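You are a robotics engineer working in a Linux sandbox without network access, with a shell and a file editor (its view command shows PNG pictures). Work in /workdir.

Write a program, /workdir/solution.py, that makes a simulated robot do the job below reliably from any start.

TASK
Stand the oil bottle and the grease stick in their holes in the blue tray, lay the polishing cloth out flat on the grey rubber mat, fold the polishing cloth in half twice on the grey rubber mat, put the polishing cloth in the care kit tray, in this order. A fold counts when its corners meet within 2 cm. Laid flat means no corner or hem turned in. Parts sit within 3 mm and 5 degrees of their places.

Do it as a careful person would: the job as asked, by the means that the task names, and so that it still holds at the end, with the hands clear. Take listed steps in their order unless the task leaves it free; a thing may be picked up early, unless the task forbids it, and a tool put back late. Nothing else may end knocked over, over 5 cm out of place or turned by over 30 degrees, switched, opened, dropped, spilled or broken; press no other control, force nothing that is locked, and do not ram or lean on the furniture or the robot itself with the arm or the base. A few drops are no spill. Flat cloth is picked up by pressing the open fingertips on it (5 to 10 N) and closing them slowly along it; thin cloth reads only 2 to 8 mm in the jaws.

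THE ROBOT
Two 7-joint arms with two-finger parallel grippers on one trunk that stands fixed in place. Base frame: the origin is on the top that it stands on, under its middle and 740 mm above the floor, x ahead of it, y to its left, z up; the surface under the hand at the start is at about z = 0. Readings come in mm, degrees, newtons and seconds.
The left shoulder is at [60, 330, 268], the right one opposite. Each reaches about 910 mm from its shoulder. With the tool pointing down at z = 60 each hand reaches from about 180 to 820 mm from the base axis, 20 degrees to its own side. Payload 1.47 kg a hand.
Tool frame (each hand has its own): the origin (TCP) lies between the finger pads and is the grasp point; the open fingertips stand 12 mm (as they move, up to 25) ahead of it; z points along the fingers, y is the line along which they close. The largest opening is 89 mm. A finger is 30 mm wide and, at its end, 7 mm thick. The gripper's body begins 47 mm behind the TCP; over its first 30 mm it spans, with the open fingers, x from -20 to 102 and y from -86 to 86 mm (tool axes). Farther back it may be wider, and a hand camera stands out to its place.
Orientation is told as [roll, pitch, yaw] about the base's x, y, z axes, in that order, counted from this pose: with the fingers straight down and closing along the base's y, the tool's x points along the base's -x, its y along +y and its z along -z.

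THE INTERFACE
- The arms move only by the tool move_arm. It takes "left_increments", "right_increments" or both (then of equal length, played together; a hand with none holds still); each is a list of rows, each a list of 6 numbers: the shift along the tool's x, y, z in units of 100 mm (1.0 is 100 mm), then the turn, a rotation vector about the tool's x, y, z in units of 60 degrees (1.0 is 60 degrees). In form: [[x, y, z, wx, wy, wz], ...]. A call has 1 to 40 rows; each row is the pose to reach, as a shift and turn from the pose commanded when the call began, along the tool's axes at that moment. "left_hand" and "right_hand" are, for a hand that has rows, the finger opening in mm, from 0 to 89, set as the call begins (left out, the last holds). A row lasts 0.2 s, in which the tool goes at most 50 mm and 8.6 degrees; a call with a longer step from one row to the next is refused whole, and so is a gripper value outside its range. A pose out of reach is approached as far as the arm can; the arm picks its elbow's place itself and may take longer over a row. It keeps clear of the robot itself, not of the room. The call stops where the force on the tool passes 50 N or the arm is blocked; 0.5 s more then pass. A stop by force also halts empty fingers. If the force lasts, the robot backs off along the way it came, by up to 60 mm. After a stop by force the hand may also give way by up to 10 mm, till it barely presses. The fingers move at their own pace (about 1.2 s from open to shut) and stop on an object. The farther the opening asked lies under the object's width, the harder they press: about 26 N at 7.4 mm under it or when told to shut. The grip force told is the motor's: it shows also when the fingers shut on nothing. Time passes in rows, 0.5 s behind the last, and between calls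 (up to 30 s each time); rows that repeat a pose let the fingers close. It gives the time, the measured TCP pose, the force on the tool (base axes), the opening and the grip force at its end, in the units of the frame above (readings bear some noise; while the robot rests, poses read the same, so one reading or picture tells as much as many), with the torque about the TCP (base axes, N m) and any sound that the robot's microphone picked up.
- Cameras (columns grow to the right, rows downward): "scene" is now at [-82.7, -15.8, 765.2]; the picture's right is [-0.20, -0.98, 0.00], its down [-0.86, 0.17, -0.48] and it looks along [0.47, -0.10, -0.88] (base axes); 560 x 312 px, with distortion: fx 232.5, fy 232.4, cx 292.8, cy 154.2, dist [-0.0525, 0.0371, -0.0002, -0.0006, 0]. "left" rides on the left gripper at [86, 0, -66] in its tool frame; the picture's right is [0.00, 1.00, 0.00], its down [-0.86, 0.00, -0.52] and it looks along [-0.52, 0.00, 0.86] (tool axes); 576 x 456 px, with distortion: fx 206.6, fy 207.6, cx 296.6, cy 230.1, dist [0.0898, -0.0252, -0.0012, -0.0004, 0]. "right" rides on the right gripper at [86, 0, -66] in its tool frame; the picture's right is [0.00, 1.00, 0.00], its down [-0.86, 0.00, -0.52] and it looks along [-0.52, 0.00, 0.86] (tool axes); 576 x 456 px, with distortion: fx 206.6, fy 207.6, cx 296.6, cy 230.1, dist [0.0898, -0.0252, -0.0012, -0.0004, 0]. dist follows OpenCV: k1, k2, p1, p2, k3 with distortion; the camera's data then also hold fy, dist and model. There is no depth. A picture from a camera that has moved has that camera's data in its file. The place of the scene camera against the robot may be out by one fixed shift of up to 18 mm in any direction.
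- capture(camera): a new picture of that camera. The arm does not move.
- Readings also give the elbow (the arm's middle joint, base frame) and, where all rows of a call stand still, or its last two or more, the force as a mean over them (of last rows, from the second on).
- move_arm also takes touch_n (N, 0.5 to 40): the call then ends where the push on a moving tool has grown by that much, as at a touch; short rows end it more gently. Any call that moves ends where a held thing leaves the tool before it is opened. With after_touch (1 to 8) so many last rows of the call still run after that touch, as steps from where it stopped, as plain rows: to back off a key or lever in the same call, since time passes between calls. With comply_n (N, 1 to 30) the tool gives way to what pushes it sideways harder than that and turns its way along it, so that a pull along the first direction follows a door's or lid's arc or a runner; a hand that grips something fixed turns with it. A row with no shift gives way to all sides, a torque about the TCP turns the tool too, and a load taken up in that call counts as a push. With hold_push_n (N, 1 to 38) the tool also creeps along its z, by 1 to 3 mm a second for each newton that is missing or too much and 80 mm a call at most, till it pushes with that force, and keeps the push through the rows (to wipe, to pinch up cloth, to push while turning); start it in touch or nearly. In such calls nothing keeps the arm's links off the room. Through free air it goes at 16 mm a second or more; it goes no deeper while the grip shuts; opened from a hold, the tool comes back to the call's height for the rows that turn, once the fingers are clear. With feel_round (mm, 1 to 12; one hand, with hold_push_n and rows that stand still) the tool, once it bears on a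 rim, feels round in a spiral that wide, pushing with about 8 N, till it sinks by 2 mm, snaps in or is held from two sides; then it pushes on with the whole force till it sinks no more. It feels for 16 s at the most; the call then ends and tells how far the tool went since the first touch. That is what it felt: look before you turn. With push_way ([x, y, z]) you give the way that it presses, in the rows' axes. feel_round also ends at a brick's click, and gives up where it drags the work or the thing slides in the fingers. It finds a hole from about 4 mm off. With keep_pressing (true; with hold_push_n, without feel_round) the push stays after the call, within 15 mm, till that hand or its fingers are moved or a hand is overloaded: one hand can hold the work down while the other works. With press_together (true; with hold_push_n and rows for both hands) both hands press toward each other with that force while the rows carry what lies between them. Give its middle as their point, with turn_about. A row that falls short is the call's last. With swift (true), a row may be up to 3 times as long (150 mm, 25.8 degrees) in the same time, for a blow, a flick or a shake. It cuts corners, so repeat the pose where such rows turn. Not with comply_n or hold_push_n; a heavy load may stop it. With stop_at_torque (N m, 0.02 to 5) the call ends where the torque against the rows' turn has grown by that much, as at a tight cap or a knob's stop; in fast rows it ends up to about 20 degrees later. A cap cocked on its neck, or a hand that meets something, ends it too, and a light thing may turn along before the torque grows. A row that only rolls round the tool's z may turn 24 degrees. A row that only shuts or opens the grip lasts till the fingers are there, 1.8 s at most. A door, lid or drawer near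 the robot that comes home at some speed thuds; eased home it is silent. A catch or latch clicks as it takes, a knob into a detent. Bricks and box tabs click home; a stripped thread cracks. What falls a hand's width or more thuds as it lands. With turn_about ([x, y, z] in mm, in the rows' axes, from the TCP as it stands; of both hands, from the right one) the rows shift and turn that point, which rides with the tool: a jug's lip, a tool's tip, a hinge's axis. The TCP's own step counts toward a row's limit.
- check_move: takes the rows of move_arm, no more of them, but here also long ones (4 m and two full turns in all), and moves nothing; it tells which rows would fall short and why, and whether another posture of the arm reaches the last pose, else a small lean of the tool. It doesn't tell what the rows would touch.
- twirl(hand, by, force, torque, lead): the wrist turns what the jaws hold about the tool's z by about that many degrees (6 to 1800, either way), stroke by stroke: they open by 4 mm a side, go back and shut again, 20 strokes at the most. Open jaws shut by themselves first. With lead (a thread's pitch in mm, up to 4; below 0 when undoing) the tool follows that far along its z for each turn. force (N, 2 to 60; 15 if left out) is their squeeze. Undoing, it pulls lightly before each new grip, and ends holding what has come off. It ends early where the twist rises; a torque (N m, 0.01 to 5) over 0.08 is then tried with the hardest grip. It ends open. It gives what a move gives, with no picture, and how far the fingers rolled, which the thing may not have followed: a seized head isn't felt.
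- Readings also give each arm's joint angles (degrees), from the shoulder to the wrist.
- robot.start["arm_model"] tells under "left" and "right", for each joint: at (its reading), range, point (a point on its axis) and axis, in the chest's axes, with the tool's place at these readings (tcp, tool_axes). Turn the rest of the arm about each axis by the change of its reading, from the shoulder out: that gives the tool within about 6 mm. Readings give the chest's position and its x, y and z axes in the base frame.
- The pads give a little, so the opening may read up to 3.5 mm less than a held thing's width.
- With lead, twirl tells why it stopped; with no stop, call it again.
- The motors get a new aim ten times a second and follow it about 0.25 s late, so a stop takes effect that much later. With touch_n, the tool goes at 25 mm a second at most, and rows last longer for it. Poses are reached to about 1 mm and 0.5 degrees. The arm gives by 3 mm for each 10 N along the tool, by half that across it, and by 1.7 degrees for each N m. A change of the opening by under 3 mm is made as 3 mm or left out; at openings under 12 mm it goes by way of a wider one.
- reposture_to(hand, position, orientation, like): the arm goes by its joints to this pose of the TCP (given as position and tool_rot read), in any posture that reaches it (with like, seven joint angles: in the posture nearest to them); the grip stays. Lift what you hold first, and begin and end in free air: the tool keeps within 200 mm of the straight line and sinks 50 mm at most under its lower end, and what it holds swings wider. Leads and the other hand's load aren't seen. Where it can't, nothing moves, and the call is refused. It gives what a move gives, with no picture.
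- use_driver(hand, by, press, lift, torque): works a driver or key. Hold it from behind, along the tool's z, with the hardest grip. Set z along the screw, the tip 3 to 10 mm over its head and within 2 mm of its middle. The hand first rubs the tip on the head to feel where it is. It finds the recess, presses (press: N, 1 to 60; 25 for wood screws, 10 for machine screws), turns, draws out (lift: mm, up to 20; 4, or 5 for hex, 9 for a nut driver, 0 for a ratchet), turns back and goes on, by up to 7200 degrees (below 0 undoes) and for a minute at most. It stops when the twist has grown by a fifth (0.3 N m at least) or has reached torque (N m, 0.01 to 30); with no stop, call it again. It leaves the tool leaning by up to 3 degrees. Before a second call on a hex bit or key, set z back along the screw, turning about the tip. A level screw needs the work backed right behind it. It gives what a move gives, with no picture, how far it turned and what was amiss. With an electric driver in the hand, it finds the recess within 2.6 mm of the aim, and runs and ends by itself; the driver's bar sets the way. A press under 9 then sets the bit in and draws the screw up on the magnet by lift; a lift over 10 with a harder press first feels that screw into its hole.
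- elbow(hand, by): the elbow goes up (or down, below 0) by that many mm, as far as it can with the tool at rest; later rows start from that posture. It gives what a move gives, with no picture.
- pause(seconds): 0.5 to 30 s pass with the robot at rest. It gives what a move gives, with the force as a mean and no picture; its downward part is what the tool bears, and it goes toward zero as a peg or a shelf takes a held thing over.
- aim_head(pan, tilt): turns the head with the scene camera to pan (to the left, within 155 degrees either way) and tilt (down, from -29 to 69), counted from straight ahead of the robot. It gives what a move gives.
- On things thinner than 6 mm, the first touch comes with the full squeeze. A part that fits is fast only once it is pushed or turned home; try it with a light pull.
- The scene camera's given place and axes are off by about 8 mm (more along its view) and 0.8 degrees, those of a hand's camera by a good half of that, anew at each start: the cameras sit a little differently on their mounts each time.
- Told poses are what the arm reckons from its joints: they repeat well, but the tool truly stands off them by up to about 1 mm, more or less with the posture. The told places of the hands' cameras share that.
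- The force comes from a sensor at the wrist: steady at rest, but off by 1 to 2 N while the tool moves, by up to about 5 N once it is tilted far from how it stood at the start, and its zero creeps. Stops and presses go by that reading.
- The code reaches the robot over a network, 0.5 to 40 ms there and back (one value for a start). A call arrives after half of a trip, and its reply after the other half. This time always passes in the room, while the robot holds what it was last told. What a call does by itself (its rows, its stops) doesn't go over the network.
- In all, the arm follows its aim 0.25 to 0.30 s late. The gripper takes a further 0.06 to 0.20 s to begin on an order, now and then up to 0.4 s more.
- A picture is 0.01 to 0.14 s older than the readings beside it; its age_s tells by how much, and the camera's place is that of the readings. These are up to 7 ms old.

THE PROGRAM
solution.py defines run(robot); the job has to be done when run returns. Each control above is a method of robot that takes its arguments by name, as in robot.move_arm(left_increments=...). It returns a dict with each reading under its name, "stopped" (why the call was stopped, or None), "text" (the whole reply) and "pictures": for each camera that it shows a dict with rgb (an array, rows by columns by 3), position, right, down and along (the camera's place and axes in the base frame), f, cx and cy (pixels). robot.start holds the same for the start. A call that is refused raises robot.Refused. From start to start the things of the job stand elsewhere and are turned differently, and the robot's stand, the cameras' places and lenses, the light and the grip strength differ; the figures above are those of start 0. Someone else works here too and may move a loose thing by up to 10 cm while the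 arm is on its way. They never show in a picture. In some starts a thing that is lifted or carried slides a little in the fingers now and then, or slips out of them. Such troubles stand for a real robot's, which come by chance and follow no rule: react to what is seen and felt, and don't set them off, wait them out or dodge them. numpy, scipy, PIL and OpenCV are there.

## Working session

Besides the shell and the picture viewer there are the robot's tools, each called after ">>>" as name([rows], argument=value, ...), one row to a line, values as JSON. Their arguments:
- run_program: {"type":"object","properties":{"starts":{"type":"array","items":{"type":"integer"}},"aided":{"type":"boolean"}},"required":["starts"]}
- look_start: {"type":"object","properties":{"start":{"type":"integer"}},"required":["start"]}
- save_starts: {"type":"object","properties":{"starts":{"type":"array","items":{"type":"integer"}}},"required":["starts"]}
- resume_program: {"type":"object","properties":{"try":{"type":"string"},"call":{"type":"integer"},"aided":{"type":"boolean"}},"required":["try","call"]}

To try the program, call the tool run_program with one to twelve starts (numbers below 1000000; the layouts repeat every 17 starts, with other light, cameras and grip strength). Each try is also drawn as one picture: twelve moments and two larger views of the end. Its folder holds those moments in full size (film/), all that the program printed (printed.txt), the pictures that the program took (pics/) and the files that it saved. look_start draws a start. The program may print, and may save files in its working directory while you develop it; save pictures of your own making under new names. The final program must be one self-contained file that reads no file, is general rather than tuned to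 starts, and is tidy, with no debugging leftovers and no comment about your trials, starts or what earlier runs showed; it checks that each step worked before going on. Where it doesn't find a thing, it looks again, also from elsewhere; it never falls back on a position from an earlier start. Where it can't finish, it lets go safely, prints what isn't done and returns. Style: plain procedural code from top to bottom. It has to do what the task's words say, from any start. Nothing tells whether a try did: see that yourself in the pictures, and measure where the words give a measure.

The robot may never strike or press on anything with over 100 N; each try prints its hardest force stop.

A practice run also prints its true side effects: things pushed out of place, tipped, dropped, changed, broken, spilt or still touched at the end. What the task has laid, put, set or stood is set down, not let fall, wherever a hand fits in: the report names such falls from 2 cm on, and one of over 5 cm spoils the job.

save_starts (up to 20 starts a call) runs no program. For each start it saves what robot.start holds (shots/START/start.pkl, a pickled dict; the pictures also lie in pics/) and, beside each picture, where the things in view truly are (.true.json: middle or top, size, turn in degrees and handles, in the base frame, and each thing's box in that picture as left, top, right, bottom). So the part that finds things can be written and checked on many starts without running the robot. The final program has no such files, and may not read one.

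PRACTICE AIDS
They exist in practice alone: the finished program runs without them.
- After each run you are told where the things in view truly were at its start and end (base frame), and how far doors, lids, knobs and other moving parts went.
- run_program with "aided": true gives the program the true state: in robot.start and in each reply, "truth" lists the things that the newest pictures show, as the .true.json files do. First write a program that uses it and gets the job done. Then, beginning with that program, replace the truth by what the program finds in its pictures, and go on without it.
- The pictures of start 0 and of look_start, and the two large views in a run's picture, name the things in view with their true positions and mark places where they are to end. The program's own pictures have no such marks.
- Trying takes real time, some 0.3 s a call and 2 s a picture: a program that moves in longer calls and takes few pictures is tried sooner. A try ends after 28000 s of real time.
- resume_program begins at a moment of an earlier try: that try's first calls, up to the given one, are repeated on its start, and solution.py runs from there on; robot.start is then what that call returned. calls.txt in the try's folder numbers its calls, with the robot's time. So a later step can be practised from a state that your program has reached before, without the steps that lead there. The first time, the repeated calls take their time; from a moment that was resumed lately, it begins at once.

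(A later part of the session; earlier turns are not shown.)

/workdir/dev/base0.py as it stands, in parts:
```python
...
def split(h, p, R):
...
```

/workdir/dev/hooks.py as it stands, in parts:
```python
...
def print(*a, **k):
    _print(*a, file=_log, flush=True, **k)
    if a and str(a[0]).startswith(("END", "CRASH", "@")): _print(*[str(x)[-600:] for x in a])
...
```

```bash
cd /workdir; cat > dev/d3.py <<'E'
import sys,re,glob,numpy as np,itertools
np.set_printoptions(precision=0,suppress=True,linewidth=200)
C=lambda l: np.array(eval(re.search(r'C (\[\[.*?\]\])',l).group(1)),float)
J=lambda v:str(np.round(v).astype(int).tolist()).replace(' ','')
for f in [x for a in sys.argv[1:] for x in sorted(glob.glob('/workdir/runs/%s/log.txt'%a))]:
    L=open(f).read().split('\n')
    for b in [i for i,l in enumerate(L) if l.startswith('# FOLD2')]:
        o=np.array(re.findall(r'\( *(-?\d+) +(-?\d+) z *(\d+)\)',L[b]),float); c=C(L[b])
        order=list(min(itertools.permutations(range(4)),key=lambda k:np.abs(np.linalg.norm(c[list(k),None,:2]-c[None,list(k),:2],axis=-1)-np.linalg.norm(o[:,None,:2]-o[None,:,:2],axis=-1)).sum()+np.abs(c[list(k),2]-o[:,2]).sum()))
        a=max(i for i,l in enumerate(L[:b]) if 'take_up' in l); s=''
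        for l in L[a:b]:
            if 'lay_down' in l and ' C ' in l:
                hs=re.findall(r'[lr] \[(.*?)\] \[(.*?)\] F\[(.*?)\] g([\d.]+)',l)
                if len(hs)<2: continue
                P=np.array([h[0].split() for h in hs],float); u=P[0]-P[1]; w=np.linalg.norm(u); u/=w; k=C(l)[order]; sg=np.sign((k.mean(0)-P.mean(0))@u)
                near=P[0] if sg>0 else P[1]
                s+=' | h%.0f w%.0f g%s z%s y%s d%s'%(P[0,2],w,'/'.join(h[3] for h in hs[::int(sg)]),J(k[:,2]),J(sg*(k-near)@u),J(np.linalg.norm(np.cross(k-near,u),axis=1)))
        print(f.split('/')[-2][4:],'D%.0f'%(o[1,0]+o[2,0]-o[0,0]-o[3,0]),J(o[:,0]),J(o[:,1]),'|'.join(s.split('|')[:3]))
E
python3 dev/d3.py '088_start*' '087_start*'
```

```text
start120 D30 [-9,3,5,-13] [-2,-3,5,-1]  | h195 w131 g2.9/2.2 z[26,24,23,45] y[-2,12,12,7] d[169,173,174,156] | h46 w129 g2.9/2.2 z[4,4,11,14] y[7,6,14,8] d[161,173,173,155] 
start121 D20 [-7,2,4,-7] [-3,-1,5,-12]  | h194 w124 g2.7/2.0 z[23,24,25,36] y[12,18,19,3] d[171,171,177,165] | h42 w123 g2.7/2.0 z[4,9,11,12] y[14,16,22,5] d[165,172,174,163] 
start123 D22 [-9,1,7,-5] [9,1,-9,-10]  | h201 w129 g4.5/2.1 z[29,28,25,40] y[6,6,-7,-5] d[172,174,180,167] | h46 w131 g4.5/2.1 z[8,14,11,22] y[13,5,-5,-5] d[160,169,175,162] 
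start124 D18 [-5,2,4,-7] [-4,2,3,-4]  | h193 w124 g4.8/2.0 z[21,18,18,32] y[0,8,10,0] d[173,176,177,165] | h43 w131 g4.8/2.0 z[4,4,7,10] y[2,8,9,2] d[168,174,176,164] 
start125 D16 [-7,3,4,-2] [2,2,-3,1]  | h199 w134 g4.2/2.3 z[29,22,25,34] y[-2,6,-2,-1] d[170,177,175,168] | h47 w135 g4.2/2.3 z[4,4,14,12] y[5,6,1,5] d[160,170,168,163] 
start126 D30 [-10,2,9,-9] [3,-1,-1,1]  | h197 w128 g3.5/2.6 z[32,27,21,44] y[5,10,9,10] d[166,171,177,156] | h45 w127 g3.5/2.6 z[4,4,4,10] y[19,15,15,17] d[156,167,174,155] 
start127 D18 [-7,2,4,-5] [-4,1,4,-8]  | h200 w129 g4.0/2.1 z[27,25,23,34] y[-7,5,5,-8] d[173,175,178,168] | h45 w130 g4.0/2.1 z[4,4,6,9] y[3,8,11,-1] d[164,173,174,164] 
start128 D16 [-10,5,5,4] [1,3,-3,-20]  | h194 w129 g2.8/2.1 z[25,22,28,33] y[3,14,7,-14] d[170,173,168,165] | h45 w130 g2.8/2.1 z[4,4,7,11] y[13,15,9,-7] d[159,174,173,171] 
start128 D13 [-6,2,4,-1] [-1,3,-3,-1]  | h193 w130 g3.1/2.1 z[25,21,23,32] y[0,12,5,5] d[169,173,173,167] | h43 w132 g3.1/2.1 z[4,5,7,16] y[9,13,7,9] d[164,171,173,165] 
start129 D7 [-5,2,2,2] [1,0,-1,-2]  | h198 w128 g4.1/2.2 z[27,24,28,34] y[-4,7,6,5] d[172,174,173,169] | h44 w131 g4.1/2.2 z[4,4,6,17] y[7,7,6,5] d[160,167,167,165] 
start130 D8 [7,-2,-6,-23] [-32,8,24,20]  | h194 w131 g2.1/2.1 z[3,34,27,47] y[-35,-13,22,16] d[191,160,171,153] | h44 w131 g2.3/2.1 z[4,4,4,8] y[-35,5,21,16] d[184,175,171,154] 
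start130 D22 [-9,3,5,-5] [3,-1,-1,0]  | h191 w130 g3.9/2.3 z[26,21,18,33] y[-1,1,6,5] d[165,171,176,163] | h41 w132 g3.9/2.3 z[4,4,5,11] y[7,3,3,4] d[161,173,175,164] 
start131 D15 [-5,1,5,-4] [-7,11,-3,-1]  | h196 w125 g2.9/2.6 z[28,25,27,38] y[-1,23,5,3] d[168,171,171,161] | h42 w125 g2.9/2.6 z[4,4,6,8] y[7,25,11,13] d[161,166,170,161] 
start100 D12 [-5,0,4,-3] [0,0,1,-1]  | h196 w131 g3.6/2.3 z[26,23,26,35] y[1,7,4,1] d[170,173,174,164] | h44 w134 g3.6/2.3 z[4,5,8,10] y[2,2,3,1] d[166,170,174,167] 
start101 D9 [-3,-2,4,-4] [-6,4,3,-9]  | h195 w132 g3.7/2.3 z[24,24,21,32] y[-1,8,4,-3] d[171,172,175,167] | h43 w132 g3.7/2.3 z[4,8,9,14] y[2,11,10,-2] d[169,169,175,166] 
start104 D8 [-4,2,2,0] [1,-4,2,-5]  | h194 w127 g2.5/2.2 z[22,25,28,33] y[4,3,8,-1] d[173,170,168,165] | h44 w127 g2.5/2.2 z[4,4,5,8] y[7,2,8,1] d[167,171,172,170] 
start107 D28 [-7,3,4,-14] [-4,-6,10,4]  | h196 w122 g2.4/2.4 z[30,29,37,60] y[1,8,17,14] d[168,170,161,146] | h44 w125 g2.4/2.4 z[4,4,4,7] y[7,5,21,15] d[154,163,163,145] 
start110 D16 [-5,4,2,-5] [-3,-3,5,-5]  | h194 w126 g2.1/2.4 z[24,18,22,33] y[6,12,19,7] d[170,176,174,168] | h43 w125 g2.1/2.4 z[4,4,11,12] y[10,10,18,8] d[165,174,170,163] 
start111 D16 [-8,3,5,0] [2,2,-4,0]  | h196 w128 g2.8/2.8 z[25,20,20,31] y[8,14,2,9] d[171,176,177,170] | h43 w132 g2.8/2.8 z[4,4,5,11] y[10,10,5,8] d[159,171,172,166] 
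```

```bash
cd /workdir; wc -l src/*.py; cat src/p0_head.py; cat src/p5_run.py
```

```text
  391 src/p0_head.py
  504 src/p1_sight.py
  195 src/p2_parts.py
  503 src/p3_cloth.py
  316 src/p4_fold.py
   47 src/p5_run.py
 1956 total
"""Stow the oil bottle and the grease stick, then flatten, fold and stow the polishing cloth.

Lengths are in mm and angles in degrees, in the robot's base frame. A step that
finds it has not worked raises RuntimeError; its caller lets go, looks again and
starts over from what it sees.
"""
import itertools

import cv2
import numpy as np
from scipy.ndimage import gaussian_filter1d, map_coordinates, maximum_filter1d
from scipy.optimize import least_squares, minimize
from scipy.spatial.transform import Rotation

HANDS = ("left", "right")
OTHER = {"left": "right", "right": "left"}
SIDE = {"left": 1, "right": -1}
UP = np.array([0.0, 0.0, 1.0])
TOOL_DOWN = np.diag([-1.0, 1.0, -1.0])
TIP = 25.0                      # shut fingertips ahead of the TCP
CLEAR = 150.0                   # TCP height that clears everything on the table
HOVER = 82.0                    # how far above its grasp a hand clears a part
LOW, OVER_TRAY = 14.0, 46.0     # a carried part's foot above the table, and above the tray
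APART = 225.0                   # hands this far apart cannot meet, however they are turned
EASY_POSTURE = (-25, -10, 0, 115, 0, 75)
GRIPPER = np.array([(x, y, z) for x in (-15, 15) for half, z in ((35, 22), (45, -10), (70, -47)) for y in (-half, half)]
                   + [(x, y, -47) for x in (45, 75, 102) for y in (-30, 0, 30)])

MAT_SIZE, MAT_Z = (410.0, 370.0), 3.0
TRAY_SIZE, TRAY_Z, TRAY_FLOOR = (234.0, 294.0), 30.0, 4.0
STRIP_Z, HOLE_FLOOR, STRIP_OFFSET, HOLE_OFFSET, BAY_OFFSET = 27.0, 6.0, 115.0, 68.5, 30.0
BAY, CLOTH = 224.0, 330.0
FLAT_WIDTH = 265.0              # about how far apart the hands hold a hem

LAYER = 1.3
PATIENCE = 1500                 # s, after which the cloth is not taken up again to be flattened
PUSH = 9                        # N, of the fingertips on cloth

# Stances of the fingers at an edge of the cloth: how far inside it the inner one stands, and their gap.
# On the folded cloth it first draws the top layer back, as the bottom layer will lag when it is dragged.
PINCH = [(42, gap) for gap in (54, 38, 25, 14, 0)]
PINCH_FOLDED = [(40, 66), (50, 66)] + [(59, gap) for gap in (66, 49, 33, 18, 0)]
SMOOTH = [(64, gap) for gap in (40, 52, 64, 74)]
SMOOTH_LONG = [(72, gap) for gap in (20, 33, 46, 59, 72, 84)]
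RIDGE_GAPS = (46, 35, 24, 12, 0)

# Ways of the fingertips, as distance toward the cloth's body and height above the mat.
# They end a little above it, where a pinched edge has room to spring open.
DRAG = [(430, 440), (380, 330), (30, 50), (0, 30)]
TRAIL = [(310, 310), (280, 270), (20, 42), (0, 26)]
LAYS = [[(lead, 316), (lead - 45, 272), (20, 50), (0, 24)] for lead in (360, 332, 300)]
FOLD_LAYS = [[(lead, 170), (lead - 15, 150), (0.72 * lead, 130), (0.47 * lead, 94), (45, 43), (0, 24)] for lead in (320, 290, 260, 230)]
LANDING = [(40, 60), (39, 35), (29, 18), (11, 13), (0, 10)]
INTO_BAY = [(215, 56), (150, 56), (70, 46), (20, 32), (0, 22)]

# By the layers that a fold takes: the half turns that the hands may have, and the rolls with which they may lay it down.
FLIPS = {1: (0, 180), 2: (0,)}
ROLLS = {1: (0,), 2: (42, 35, 28, 20)}

# Outlines are rings (height from, radius from, height to, radius to, colour). The
# first of the colours is the one to search for, and lies about the key height.
PARTS = {
    "oil bottle": {
        "width": 32, "height": 94, "hole": 17.4, "colours": ("red", "yellow", "white"), "key height": 75,
        "outline": [(0, 15.8, 26.5, 15.8, "white"), (26.5, 15.8, 52, 15.8, "yellow"), (52, 15.8, 57, 15, "white"),
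                    (57, 15, 65.5, 9, "white"), (65.5, 8.5, 76.7, 8.5, "red"), (76.7, 3.4, 94, 1.6, "red")]},
    "grease stick": {
        "width": 22, "height": 64, "hole": 12.2, "colours": ("sky", "black"), "key height": 24,
        "outline": [(1.5, 10, 52.4, 10.3, "sky"), (52.4, 10.6, 64, 10.6, "black")]},
}

G = {}                          # the robot, its last reading and what has been found


# ---------------------------------------------------------------- geometry

def way(angle):
    return np.array([np.cos(np.radians(angle)), np.sin(np.radians(angle))])


def bearing(v):
    return np.degrees(np.arctan2(v[1], v[0]))


def wrap(angle):
    return (angle + 180) % 360 - 180


def length(v):
    return np.linalg.norm(v, axis=-1)


def unit(v):
    return v / np.maximum(length(v), 1e-9)[..., None]


def at(xy, z):
    xy = np.asarray(xy, float)[..., :2]
    return np.concatenate([xy, np.broadcast_to(z, xy.shape[:-1])[..., None]], -1)


def local(points, middle, angle):
    """Points of the table in the axes of something that lies at middle, turned by angle."""
    return (np.asarray(points)[..., :2] - middle) @ np.c_[way(angle), way(angle + 90)]


def beyond_mat(points):
    """How far points lie outside the mat; below zero inside it."""
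    return (np.abs(local(points, *G["mat"])) - np.divide(MAT_SIZE, 2)).max(-1)


def beyond_tray(points):
    return (np.abs(local(points, *G["tray"])) - np.divide(TRAY_SIZE[::-1], 2)).max(-1)


def turn(vector):
    return Rotation.from_rotvec(np.radians(vector)).as_matrix()


def leaning(direction, angle):
    """The turn that swings downward fingers toward a level direction."""
    return turn(angle * np.array([direction[1], -direction[0], 0.0]))


def tool(yaw):
    return turn(yaw * UP) @ TOOL_DOWN


# ---------------------------------------------------------------- reach

def azimuth(hand, p):
    return bearing(p[:2] - G["shoulder"][hand][:2])


def wrist_turn(hand, p, yaw):
    """Where the last joint stands in its travel, 0 to 360; it cannot pass those ends."""
    return SIDE[hand] * (yaw - azimuth(hand, p)) % 360


def overreach(hand, p, R, margin=0):
    """By how much the wrist would be too far from the shoulder or too near to it."""
    out = p - G["shoulder"][hand]
    wrist = out - 247 * R[:, 2] - 76 * unit(out - (out @ R[:, 2]) * R[:, 2])
    return max(length(wrist) - 635 + margin, 168 + margin - wrist[:2] @ unit(out[:2]), 0)


def lean_needed(hand, tip):
    """The least lean, outward or (below zero) inward, with which the fingertips reach tip."""
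    out = tip - G["shoulder"][hand]
    angles = np.array(sorted(np.arange(-46, 47, 2.0), key=abs))
    s, c = np.sin(np.radians(angles)), np.cos(np.radians(angles))
    radius = length(out[:2]) - (247 + TIP) * s - 76 * c
    height = out[2] + (247 + TIP) * c - 76 * s
    miss = np.maximum(np.maximum(np.hypot(radius, height) - 622, 172 - radius), 0)
    return angles[np.argmin(miss)], miss.min()


def tip_pose(hand, tip, yaw):
    """The pose with the fingertips at tip, upright where the arm allows."""
    R = leaning(way(azimuth(hand, tip)), lean_needed(hand, tip)[0]) @ tool(yaw)
    return tip - TIP * R[:, 2], R


def nearness(hand, tip):
    """By how much the fingertips are too near the robot's own body or the stowed parts."""
    cost = max(150 - length(tip[:2] - G["shoulder"][hand][:2]), 0) * (tip[2] < 200)
    cost += max(260 - length(tip[:2] - G["shoulder"][OTHER[hand]][:2]), 0)
    cost += max(170 - length(tip[:2]), 0)
    return cost + sum(max(120 - length(tip[:2] - place), 0) for place in G["stowed"].values()) * (tip[2] < 110) / 2


def strain(hand, tip):
    """How awkward a place is for a hand: its lean, and its nearness to what it must not touch."""
    lean, miss = lean_needed(hand, tip)
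    return abs(lean) + 3 * miss + nearness(hand, tip)


def yaw_cost(hand, tips, yaws):
    """How badly a run of poses suits the last joint, or swings the camera into something."""
    angles = np.unwrap([wrist_turn(hand, p, yaw) for p, yaw in zip(tips, yaws)], period=360)
    cost = 10 * max(14 - angles.min(), angles.max() - 346, 0) + np.abs(angles - 170).max() / 40
    for tip, yaw in zip(tips, yaws):
        camera = tip[:2] - 95 * way(yaw)
        cost += max(110 - length(camera), 0)
        cost += sum(max(130 - length(camera - G["shoulder"][h][:2]), 0) for h in HANDS)
        cost += sum(max(85 - length(camera - place), 0) for place in G["stowed"].values()) * (tip[2] < 70)
        if OTHER[hand] in G["holding"]:
            cost += max(170 - length(camera - pose_of(OTHER[hand])[0][:2]), 0)
    return cost


def best_yaw(hand, tips, yaws):
    """The fingers look alike after half a turn: give the first yaw in its better version."""
    return yaws[0] + min((0, 180), key=lambda k: yaw_cost(hand, tips, np.add(yaws, k)))


# ---------------------------------------------------------------- motion

def reading(hand, name):
    return G["reading"][hand + "_" + name]


def pose_of(hand):
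    R = Rotation.from_euler("xyz", reading(hand, "tool_rot"), degrees=True).as_matrix()
    return np.array(reading(hand, "position"), float), R @ TOOL_DOWN


def shifted(hand, by):
    p, R = pose_of(hand)
    return p + by, R


def yaw_and_lean(hand, p, R):
    axis = np.cross(-UP, R[:, 2])
    lean = unit(axis) * np.degrees(np.arctan2(length(axis), -R[2, 2]))
    turned = wrist_turn(hand, p, bearing(-(turn(lean).T @ R)[:, 0]))
    if np.allclose(p, pose_of(hand)[0]) and np.allclose(R, pose_of(hand)[1]):
        joint = reading(hand, "joint angles")[6] + 180
        turned = joint + wrap(turned - joint)
    return azimuth(hand, p) + SIDE[hand] * turned, lean


def between(hand, start, end, count, arc):
    """Poses from start to end, straight or in an arc about the shoulder, within the last joint's travel."""
    (p0, _), (p1, _) = start, end
    (yaw0, lean0), (yaw1, lean1) = yaw_and_lean(hand, *start), yaw_and_lean(hand, *end)
    centre = G["shoulder"][hand][:2]
    poses = []
    for t in np.arange(1, count + 1) / count:
        p = p0 + t * (p1 - p0)
        if arc:
            radius = (1 - t) * length(p0[:2] - centre) + t * length(p1[:2] - centre)
            p = at(centre + radius * way((1 - t) * azimuth(hand, p0) + t * azimuth(hand, p1)), p[2])
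        poses.append((p, turn(lean0 + t * (lean1 - lean0)) @ tool(yaw0 + t * (yaw1 - yaw0))))
    return poses


def increment(start, end):
    (p0, R0), (p1, R1) = start, end
    return np.r_[R0.T @ (p1 - p0) / 100, np.degrees(Rotation.from_matrix(R0.T @ R1).as_rotvec()) / 60]


def rows_needed(hand, start, end, step, arc):
    poses = [start] + between(hand, start, end, 12, arc)
    steps = np.array([increment(a, b) for a, b in zip(poses, poses[1:])])
    return max(1, int(np.ceil(12 * max(100 * length(steps[:, :3]).max() / step, 60 * length(steps[:, 3:]).max() / 8))))


def play(paths, grip=None, starts=None, **options):
    """Run one call's worth of poses for each hand, counted from its start or else from where it is."""
    for hand, poses in paths.items():
        options[hand + "_increments"] = [increment(starts[hand] if starts else pose_of(hand), pose).tolist() for pose in poses]
        if grip is not None:
            options[hand + "_hand"] = float(grip)
    try:
        G["reading"] = G["robot"].move_arm(**options)
    except G["robot"].Refused as refusal:
        raise RuntimeError("a move was refused: %s" % refusal)
    return G["reading"]["stopped"]


def move(goals, step=45, grip=None, rest=0, arc=False, exact=True, **options):
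    """Take the hands, in step, through their lists of poses. True if a touch ended the move."""
    goals = {hand: list(poses) for hand, poses in goals.items()}
    for _ in range(12):
        paths, stage = {hand: [] for hand in goals}, []
        starts = {hand: pose_of(hand) for hand in goals}
        for k, ends in enumerate(zip(*goals.values())):
            ends = dict(zip(goals, ends))
            count = max(rows_needed(hand, starts[hand], ends[hand], step, arc) for hand in goals)
            for hand in goals:
                paths[hand] += between(hand, starts[hand], ends[hand], count, arc)
            starts = ends
            stage += [k] * count
        paths = {hand: (poses + poses[-1:] * rest)[:40] for hand, poses in paths.items()}
        stopped = play(paths, grip, **options)
        grip, done = None, 40
        if stopped and "left the tool" in stopped:
            # Cloth that settles in the jaws is told in the same words as a loss.
            check_hold()
            done = int(stopped.split("row ")[1].split()[0]) - 1
        elif stopped and "touch_n" in options:
            return True
        elif stopped:
            raise RuntimeError("the arm was stopped: " + stopped)
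        elif exact:
            for hand, poses in paths.items():
                miss = increment(pose_of(hand), poses[-1])
                if 100 * length(miss[:3]) > 12 or 60 * length(miss[3:]) > 6:
                    raise RuntimeError("the %s hand fell short of its aim" % hand)
        if done >= len(stage):
            check_hold()
            return False
        goals = {hand: poses[stage[done]:] for hand, poses in goals.items()}
    raise RuntimeError("a move kept being stopped")


def in_reach(goals):
    """Whether the hands can go through their lists of poses, in step, from where they are."""
    rows = {}
    for hand, poses in goals.items():
        legs = [between(hand, *leg, 3, k == 0) for k, leg in enumerate(itertools.pairwise([pose_of(hand), *poses]))]
        rows[hand + "_increments"] = [increment(pose_of(hand), pose).tolist() for leg in legs for pose in leg]
    try:
        return "short" not in G["robot"].check_move(**rows)["text"]
    except G["robot"].Refused:
        return False


def check_hold():
    for hand, least in G["holding"].items():
        if reading(hand, "finger_gap") < least:
            raise RuntimeError("the %s hand lost its hold" % hand)


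def stay(hands, rows=1, grip=None, **options):
    return play({hand: [pose_of(hand)] * rows for hand in hands}, grip, **options)


def release(hands, gap):
    for hand in hands:
        G["holding"].pop(hand, None)
    stay(hands, 3, gap)


def parked(hand):
    """Off to the hand's own side, with its wrist turned much as it is."""
    angle = SIDE[hand] * 25
    turned = np.clip(reading(hand, "joint angles")[6] + 180, 60, 300)
    return at(G["shoulder"][hand][:2] + 380 * way(angle), 300), tool(angle + SIDE[hand] * turned)


def untwist(hand):
    """Park an arm anew whose shoulder has wound up toward the end of its travel."""
    joints = reading(hand, "joint angles")
    if abs(joints[0]) > 125 or abs(joints[2]) > 100:
        p, R = pose_of(hand)
        move({hand: [(at(p, max(p[2], 230)), R)]}, exact=False)
        p, R = parked(hand)
        try:
            G["reading"] = G["robot"].reposture_to(hand=hand, position=p.tolist(), orientation=[0, 0, float(bearing(-R[:, 0]))],
                                                   like=[*EASY_POSTURE, joints[6]])
        except G["robot"].Refused as refusal:
            print("The %s arm stays as it is: %s" % (hand, refusal))


def travel(goals, **options):
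    """Take empty hands to their poses over everything on the table; an idle hand makes room."""
    empty = [hand for hand in HANDS if hand not in G["holding"]]
    for hand in empty:
        if hand not in goals or length(goals[hand][0] - pose_of(hand)[0]) > 100:
            untwist(hand)
    travel_together({hand: parked(hand) for hand in empty if hand not in goals and length(pose_of(hand)[0] - parked(hand)[0]) > 30},
                    grip=89, exact=False)
    travel_together(goals, **options)


def travel_together(goals, **options):
    routes = {}
    for hand, (p1, R1) in goals.items():
        p0, R0 = pose_of(hand)
        floor = CLEAR if length(increment((p0, R0), (at(p1, p0[2]), R1))) > 0.7 else 0
        if p0[2] < max(floor, 80) - 10:
            move({hand: [(at(p0, max(floor, 80)), R0)]}, exact=False)
        routes[hand] = [(at(p1, max(p1[2], floor)), R1), (p1, R1)]
    if routes:
        move(routes, arc=True, **options)


def let_go():
    """Set down whatever is still in the fingers, open them and draw the hands up."""
    holding = [hand for hand in G["holding"] if reading(hand, "finger_gap") >= G["holding"][hand]]
    G["holding"].clear()

    def to_height(hands, z, **options):
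        if hands:
            move({hand: [(at(pose_of(hand)[0], z), pose_of(hand)[1])] for hand in hands}, exact=False, **options)

    def open_and_leave(hand):
        if pose_of(hand)[0][2] < CLEAR:
            stay([hand], 3, max(50, reading(hand, "finger_gap")))
            to_height([hand], CLEAR)

    steps = [lambda: to_height([hand for hand in holding if pose_of(hand)[0][2] > 130], 130),
             lambda: to_height([hand for hand in holding if pose_of(hand)[0][2] > 60], 45, step=5, touch_n=4),
             *(lambda hand=hand: open_and_leave(hand) for hand in HANDS)]
    for step in steps:
        try:
            step()
        except RuntimeError as trouble:
            print("While letting go:", trouble)


# ---------------------------------------------------------------- the job

def begin(robot):
    cameras = HANDS + ("scene",)
    G.update({"robot": robot, "reading": robot.start, "holding": {}, "stowed": {}, "tray": None, "hole end": None,
              "cloth": None, "last hem": None, "inward": {}, "folds": None, "dice": np.random.default_rng(0),
              "mount": {c: np.zeros(6) for c in cameras}, "gain": {c: np.ones(3) for c in cameras},
              "shoulder": {h: np.add(robot.start["chest position"], robot.start["arm_model"][h]["point"][1]) for h in HANDS}})


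def see_to_cloth():
    """Go on from as many folds as the cloth is known to have."""
    if G["folds"] is None:
        flatten()
    if G["folds"] == 0:
        fold(1)
    if G["folds"] == 1:
        fold(2)
        even_on_mat()
    stow_cloth()


def worked(tries, step, *arguments):
    for _ in range(tries):
        try:
            step(*arguments)
            return True
        except RuntimeError as trouble:
            print("Trouble:", trouble)
            let_go()
        except TimeoutError as trouble:
            print("Giving up:", trouble)
            break
    return False


def run(robot):
    begin(robot)
    steps = [("finding the mat", 3, find_mat), *(("standing the %s in its hole" % name, 6, stow_part, name) for name in PARTS),
             ("flattening, folding and stowing the cloth", 20, see_to_cloth)]
    for k, (_, *step) in enumerate(steps):
        if not worked(*step):
            print("Not done:", "; ".join(step[0] for step in steps[k:]))
            break
    worked(2, travel, {})
```

```bash
cd /workdir; cat src/p4_fold.py
```

```text
# ---------------------------------------------------------------- lifting the cloth by a fold line
# The fingers pinch up a ridge at each end of the line. Both halves then hang from it and are trailed down together.

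def ridge_pose(grip, gap, z):
    """Fingers astride a fold line, with the outer edges of their tips at its end. A pitch lifts the inner edges."""
    end, inward, pitch, flip = grip
    tilt = leaning(inward, pitch)
    R = tilt @ tool(bearing(inward) + flip)
    return at(end, z + 30 * max(-way(pitch)[1], 0)) + 15 * tilt @ at(inward, 0) - tips_ahead(gap) * R[:, 2], R


def stations_of(middle, turned, lay, end, body, roll):
    """The places and turns of a held fold line's middle, from the pinch to the end of the lay."""
    places = way_along(lay, end, body)
    if roll:
        places[-1][2] = MAT_Z + 4 + 25 * way(roll)[1]
    top = at(middle, places[0][2])
    turns = [leaning(body, share * roll) @ turn(share * turned * UP) for share in (0.33, 0.67, 1)]
    return ([(at(middle, MAT_Z), np.eye(3)), (top, np.eye(3))]
            + [(top + share * (places[0] - top), T) for share, T in zip((0.33, 0.67), turns)]
            + [(place, turns[-1]) for place in places])


def course_of(pose, stations):
    return [(place + T @ (pose[0] - stations[0][0]), T @ pose[1]) for place, T in stations]


def course_cost(hand, course):
    """How far poses are out of reach, or too near the last joint's ends or what the hand must not touch."""
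    tips = [p + TIP * R[:, 2] for p, R in course]
    yaws = [bearing(-R[:, 0]) for _, R in course]
    return 3 * max(overreach(hand, *pose, 20) for pose in course) + max(nearness(hand, tip) for tip in tips) + yaw_cost(hand, tips, yaws)


def arms_crowding(poses):
    """By how much one hand's wrist comes too near the other arm, seen from above."""
    wrists = {hand: (p - 247 * R[:, 2])[:2] for hand, (p, R) in poses.items()}
    arms = {hand: np.linspace(G["shoulder"][hand][:2], wrists[hand], 12) for hand in HANDS}
    return max(190 - min(length(arms[hand] - wrists[OTHER[hand]]).min() for hand in HANDS), 0)


def pitches_for(inward, loose):
    """The pitches that suit a fold line's end: on one layer, at loose hems, or on the crease of a fold."""
    return (0, -14, 14) if loose is None else (20,) if inward @ loose < 0 else (8,)


def ridge_grips(ends, loose, stations=None):
    """The cost, grips and courses of the best way to pinch a fold line's ends and take it through these stations.

    Where the cloth is folded already, loose points from its crease to its hems.
    """
    grips, courses, total = {}, {}, 0
    for hand, end in ends.items():
        options, inward = [], unit(ends[OTHER[hand]] - end)
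        for pitch, flip in itertools.product(pitches_for(inward, loose), FLIPS[1 if loose is None else 2]):
            pose = ridge_pose((end, inward, pitch, flip), 0, MAT_Z)
            course = course_of(pose, stations) if stations else [pose]
            options.append((course_cost(hand, course) + abs(pitch) + flip / 10, (end, inward, pitch, flip), course))
        cost, grips[hand], courses[hand] = min(options, key=lambda option: option[0])
        total += cost
    return total + max(arms_crowding(dict(zip(courses, poses))) for poses in zip(*courses.values())), grips, courses


def sequel_cost(layers, middle, body):
    """How badly it suits the next step that a fold lies at middle, with its hems toward body."""
    if layers == 2:
        return abs(wrap(bearing(body) - bearing(-way_into_bay()))) / 3
    lines = [{hand: middle + a * SIDE[hand] * CLOTH / 4 * body for hand in HANDS} for a in (-1, 1)]
    return min(ridge_grips(ends, body)[0] + (hem_between(*ends.values())[1] / 12) ** 2 for ends in lines)


def plan_fold(lines, layers):
    """The best grips on one of these fold lines, and the stations of a lay that leaves the cloth well on the mat."""
    loose = None if layers == 1 else G["body"]
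    choices = [dict(zip(HANDS, ends)) for line in lines for ends in (line, line[::-1])]
    choices = sorted(choices, key=lambda ends: ridge_grips(ends, loose)[0])[:2]
    places = []
    for facing, side, shift in itertools.product(range(-90, 91, 15), (1, -1), grid((0, 0), 90, 30).reshape(-1, 2)):
        body, across = side * way(facing), way(facing + 90)
        middle = G["mat"][0] + shift @ [body, across]
        margin = -beyond_mat([middle + (a * body + b * across * 2 / layers) * CLOTH / 4 for a in (-1, 1) for b in (-1, 1)]).max()
        if margin > 0:
            places.append((1.5 * max(20 - margin, 0) + length(shift) / 20 + sequel_cost(layers, middle, body), facing, middle, body))
    plans = []
    for (cost, facing, middle, body), ends in itertools.product(sorted(places, key=lambda place: place[0])[:150], choices):
        centre, facing_now, _ = hem_between(*ends.values())
        for roll, lay in itertools.product(ROLLS[layers], FOLD_LAYS):
            stations = stations_of(centre, wrap(facing - facing_now), lay, middle - (CLOTH / 4 - 25) * body, body, roll)
            awkward, grips, courses = ridge_grips(ends, loose, stations)
            hem = stations[4][0][:2] + np.outer((-1, 0, 1), way(facing + 90)) * CLOTH / 2 / layers
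            awkward += 3 * max(30 - beyond_tray(hem).min(), 0) + abs(wrap(facing - facing_now)) / 10
            plans.append((cost + awkward - roll - lay[0][0] / 3, courses, grips, stations, middle, body))
    plans.sort(key=lambda plan: plan[0])
    return next((plan for plan in plans[:60] if in_reach(plan[1])), plans[0])[2:]


def hover_over(grips, gap):
    """Bring the hands over their grips from outside, so that they cannot meet on the way."""
    travel({hand: ridge_pose((grip[0] - 40 * grip[1], *grip[1:]), gap, 110) for hand, grip in grips.items()}, grip=gap, exact=False)
    move({hand: [ridge_pose(grip, gap, 42)] for hand, grip in grips.items()}, rest=1)


def hem_ahead(hand, grip, gap):
    """How far inward from a grip the cloth begins, on the worse of the two fingers' sides."""
    end, inward = grip[:2]
    steps = np.arange(-30, 30, 0.25)
    asides = np.outer((-1, 1), (gap / 2 - 7, gap / 2 + 14))[..., None, None] * way(bearing(inward) + 90)
    yellow = colour(capture(hand), "yellow", at(end + steps[:, None] * inward + asides, MAT_Z + LAYER)) > 0.5
    if yellow[..., 0].any() or not yellow.any(-1).all():
        raise RuntimeError("the cloth is no longer where it was")
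    return steps[yellow.argmax(-1)].mean(1).max()


def slid(grip, by, pitch=None):
    end, inward, own_pitch, flip = grip
    return end + by * inward, inward, own_pitch if pitch is None else pitch, flip


def press_down(grips, gap, above=10):
    move({hand: [ridge_pose(grip, gap, above + rise) for rise in (12, 0)] for hand, grip in grips.items()}, step=15, rest=2)
    press_on(grips)


def shift_pressed(grips, goals, gaps, shares):
    """While the fingers press on the cloth, take them from one set of grips and one gap to another."""
    paths = {}
    for hand, grip in grips.items():
        by, pitch = (goals[hand][0] - grip[0]) @ grip[1], goals[hand][2] - grip[2]
        paths[hand] = [ridge_pose(slid(grip, share * by, grip[2] + share * pitch), gaps[0] + share * (gaps[1] - gaps[0]), 0)
                       for share in (0, *shares)]
    work_pressed(paths, gaps[1] if gaps[1] != gaps[0] else None)
    return goals


def close_ridge(grips):
    for gaps in itertools.pairwise(RIDGE_GAPS):
        shift_pressed(grips, grips, gaps, (0.5, 1))


def bare_lower_hem(grips, hand, gap):
    """Draw the upper hem back with flat fingertips, and rock them over onto the hem below.

    Fingers that close on the upper layer alone only drag it over the lower one.
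    """
    pitch = grips[hand][2]
    grips = {**grips, hand: slid(grips[hand], hem_ahead(hand, grips[hand], gap) - 13, 0)}
    press_down(grips, gap)
    grips = shift_pressed(grips, {**grips, hand: slid(grips[hand], 14)}, (gap, gap), (0.25, 0.5, 0.75, 1, 1))
    more = hem_ahead(hand, grips[hand], gap) + 2
    if more > 14:
        raise RuntimeError("the hems do not lie together")
    grips = shift_pressed(grips, {**grips, hand: slid(grips[hand], more)}, (gap, gap), (0.5, 1))
    return shift_pressed(grips, {**grips, hand: slid(grips[hand], 0, pitch)}, (gap, gap), (0.3, 0.6, 1, 1, 1))


def lay_down(grips, stations):
    """Take the pinched fold line, a little slack, through a lay's stations. Let it go and draw the fingers out."""
    courses = {hand: course_of((pose_of(hand)[0] + at(grip[1], 0), ridge_pose(grip, 0, 0)[1]), stations) for hand, grip in grips.items()}
    take_up(grips)
    move({hand: course[1:5] for hand, course in courses.items()}, step=30, rest=2)
    move({hand: course[5:] for hand, course in courses.items()}, step=25, rest=1)
    release(grips, 36)
    away = {hand: shifted(hand, -50 * pose_of(hand)[1][:, 2]) for hand in grips}
    move({hand: [pose, (at(pose[0], CLEAR), tool(yaw_now(hand)))] for hand, pose in away.items()}, exact=False)


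def lying_as(outline, size):
    """The cloth's corners. It has to lie as a rectangle of this size."""
    corners = corners_of(outline)
    if corners is None or np.abs(np.sort(sides_of(corners)) - np.repeat(size, 2) - 4).max() > 18:
        G["folds"] = None
        raise RuntimeError("the cloth does not lie as it should")
    return corners


def edge_middle(corners, outline, direction):
    """The middle of the cloth's side that faces a direction, and the way inward from it."""
    middles = (corners + np.roll(corners, -1, 0)) / 2
    middle = middles[np.argmax(middles @ direction)]
    inward = unit(corners.mean(0) - middle)
    depth, aside = local(outline, middle, bearing(inward)).T
    return middle + np.median(depth[(np.abs(aside) < 35) & (depth < 50)]) * inward, inward


def fold(layers):
    """Fold the cloth in half, from one layer or from two."""
    _, outline = find_cloth()
    corners = lying_as(outline, (CLOTH / layers, CLOTH))
    directions = unit(np.diff(corners[:3], axis=0)) if layers == 1 else [G["body"]]
    lines = [[edge_middle(corners, outline, a * direction)[0] for a in (1, -1)] for direction in directions]
    grips, stations, middle, body = plan_fold(lines, layers)
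    hover_over(grips, RIDGE_GAPS[0])
    if layers == 1:
        grips = {hand: slid(grip, hem_ahead(hand, grip, RIDGE_GAPS[0]) + 7) for hand, grip in grips.items()}
        press_down(grips, RIDGE_GAPS[0])
    else:
        loose = max(HANDS, key=lambda hand: grips[hand][0] @ G["body"])
        grips = bare_lower_hem({**grips, OTHER[loose]: slid(grips[OTHER[loose]], 9)}, loose, RIDGE_GAPS[0])
    G["folds"] = None
    close_ridge(grips)
    lay_down(grips, stations)
    if layers == 2:
        G["loose"] = 90 * np.sign(wrap(bearing(stations[-1][1] @ at(G["body"], 0)) - bearing(body)))
    G["cloth"], G["body"], G["folds"] = middle, body, layers


# ---------------------------------------------------------------- checking that the corners meet

def loose_corner(outline):
    """The corner of the twice folded cloth where all its hems meet, and the ways outward across them."""
    box = box_of(outline)
    body = max(unit(np.roll(box, -1, 0) - box), key=lambda side: side @ G["body"])
    axes = np.array([body, way(bearing(body) + G["loose"])])
    return box[np.argmax(box @ axes.sum(0))], axes


def hem_depth(picture, corner, out, along, z):
    """How far inside the cloth's edge the innermost hem lies at a corner. A hem shows as a faint dark line."""
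    depth, slope = np.meshgrid(np.arange(-8, 40, 0.5), np.linspace(-0.25, 0.25, 11))
    run = np.arange(18, 56, 2)
    lines = corner - (depth[..., None] + slope[..., None] * run)[..., None] * out - run[:, None] * along
    inside, edge = (colour(picture, "redness", at(lines - by * out, z)) for by in (1.5, -1))
    contrast, midway = np.percentile((inside - edge) / (inside + 10), 30, axis=-1), depth + slope * run.mean()
    plain = (contrast > 0.035) & (midway > -3)
    if not plain.any():
        return 0
    return (depth + 8 * slope).flat[np.argmax(contrast * (plain & (midway > midway[plain].max() - 3)))]


def top_layer_lag(corner, axes):
    """Look closely at the loose corner: where it is, and how far the top layer stops short of it either way."""
    spot = corner - 20 * axes.sum(0)
    picture, z = look_down(nearer_hand(spot), spot, 115), ground_height(spot) + 4 * LAYER
    outline = cloth_outline(picture, corner, 120, z)
    if outline is None or length(outline - corner).min() > 35:
        raise RuntimeError("the cloth is no longer where it was")
    corner = (outline[length(outline - corner) < 45] @ axes.T).max(0) @ axes
    return corner, np.maximum([hem_depth(picture, corner, *ways, z) for ways in (axes, axes[::-1])], 0)


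def stroke_top(spot, shift):
    stroke({min(HANDS, key=lambda hand: landing(hand, spot, shift)[0]): (spot, shift)})


def require_meeting(lag, most):
    """Have the cloth folded anew if its corners are too far apart, and there is time."""
    if length(lag) > most and G["reading"]["t"] < PATIENCE - 300:
        G["folds"] = None
        raise RuntimeError("the cloth's corners are %.0f mm apart" % length(lag))
    if length(lag) > 20:
        print("Not done: the cloth's corners are %.0f mm apart" % length(lag))


def even_on_mat():
    corner, axes = loose_corner(find_cloth()[1])
    corner, lag = top_layer_lag(corner, axes)
    if lag[1] > 7:
        stroke_top(corner - (lag + 40) @ axes, (lag[1] - 2) * axes[1])
        corner, lag = top_layer_lag(corner, axes)
    require_meeting(lag, 16)


# ---------------------------------------------------------------- putting the cloth in the tray

def bay_middle():
    return G["tray"][0] + BAY_OFFSET * way(G["tray"][1])


def way_into_bay():
    """The direction from the mat into the bay, square to one of its low walls."""
    return max((way(G["tray"][1] + angle) for angle in (90, 180, 270)), key=lambda entry: entry @ (bay_middle() - G["mat"][0]))


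def draw_into_bay(edge, inward):
    """Take the folded cloth by the middle of its last fold, and draw it low over the tray's wall."""
    entry = way_into_bay()
    end = bay_middle() + (104 - PINCH_FOLDED[-1][0]) * entry
    tips = [at(edge + 20 * inward, 40), *way_along([step for step in INTO_BAY if step[0] <= max((end - edge) @ entry, 0)], end, -entry)]
    turns = np.r_[0, np.full(len(tips) - 1, wrap(bearing(-entry) - bearing(inward)))]
    grips = {"left": (edge, inward, best_yaw("left", tips, bearing(inward) + 90 + turns))}
    hover_for_pinch(grips, PINCH_FOLDED)
    close_on(grips, {"left": capture("left")}, 16, 4 * LAYER, PINCH_FOLDED)
    G["body"] = unit(inward - entry)
    move({"left": poses_along("left", tips, yaw_now("left") + turns)}, step=20, rest=1)
    release(["left"], 45)
    move({"left": [shifted("left", 70 * UP)]})
    G["cloth"], G["body"] = bay_middle(), -entry


def in_bay(outline):
    return np.abs(local(outline, bay_middle(), G["tray"][1])).max() < BAY / 2 + 6


def even_in_bay(outline):
    """Stroke a top layer that has crept back toward the wall, which stops the others. Then pat the corners down."""
    corner, axes = loose_corner(outline)
    corner, lag = top_layer_lag(corner, axes)
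    walls = BAY / 2 - (corner - bay_middle()) @ axes.T
    if lag[0] > 13:
        stroke_top(corner - (lag + (32, 24)) @ axes, (walls[0] + lag[0] - 1) * axes[0])
        corner, lag = top_layer_lag(corner + walls[0] * axes[0], axes)
        walls[0] = 0
    stroke_top(corner - np.maximum(lag + (10, 13), (19, 24) - walls) @ axes, axes[0])
    require_meeting(top_layer_lag(corner, axes)[1], 20)


def stow_cloth():
    for _ in range(3):
        find_tray()
        _, outline = find_cloth()
        if in_bay(outline) and 0.2 < area(outline) / CLOTH ** 2 < 0.33:
            return even_in_bay(outline)
        draw_into_bay(*edge_middle(lying_as(outline, (CLOTH / 2, CLOTH / 2)), outline, -G["body"]))
    raise RuntimeError("the cloth did not come to lie in the tray")
```

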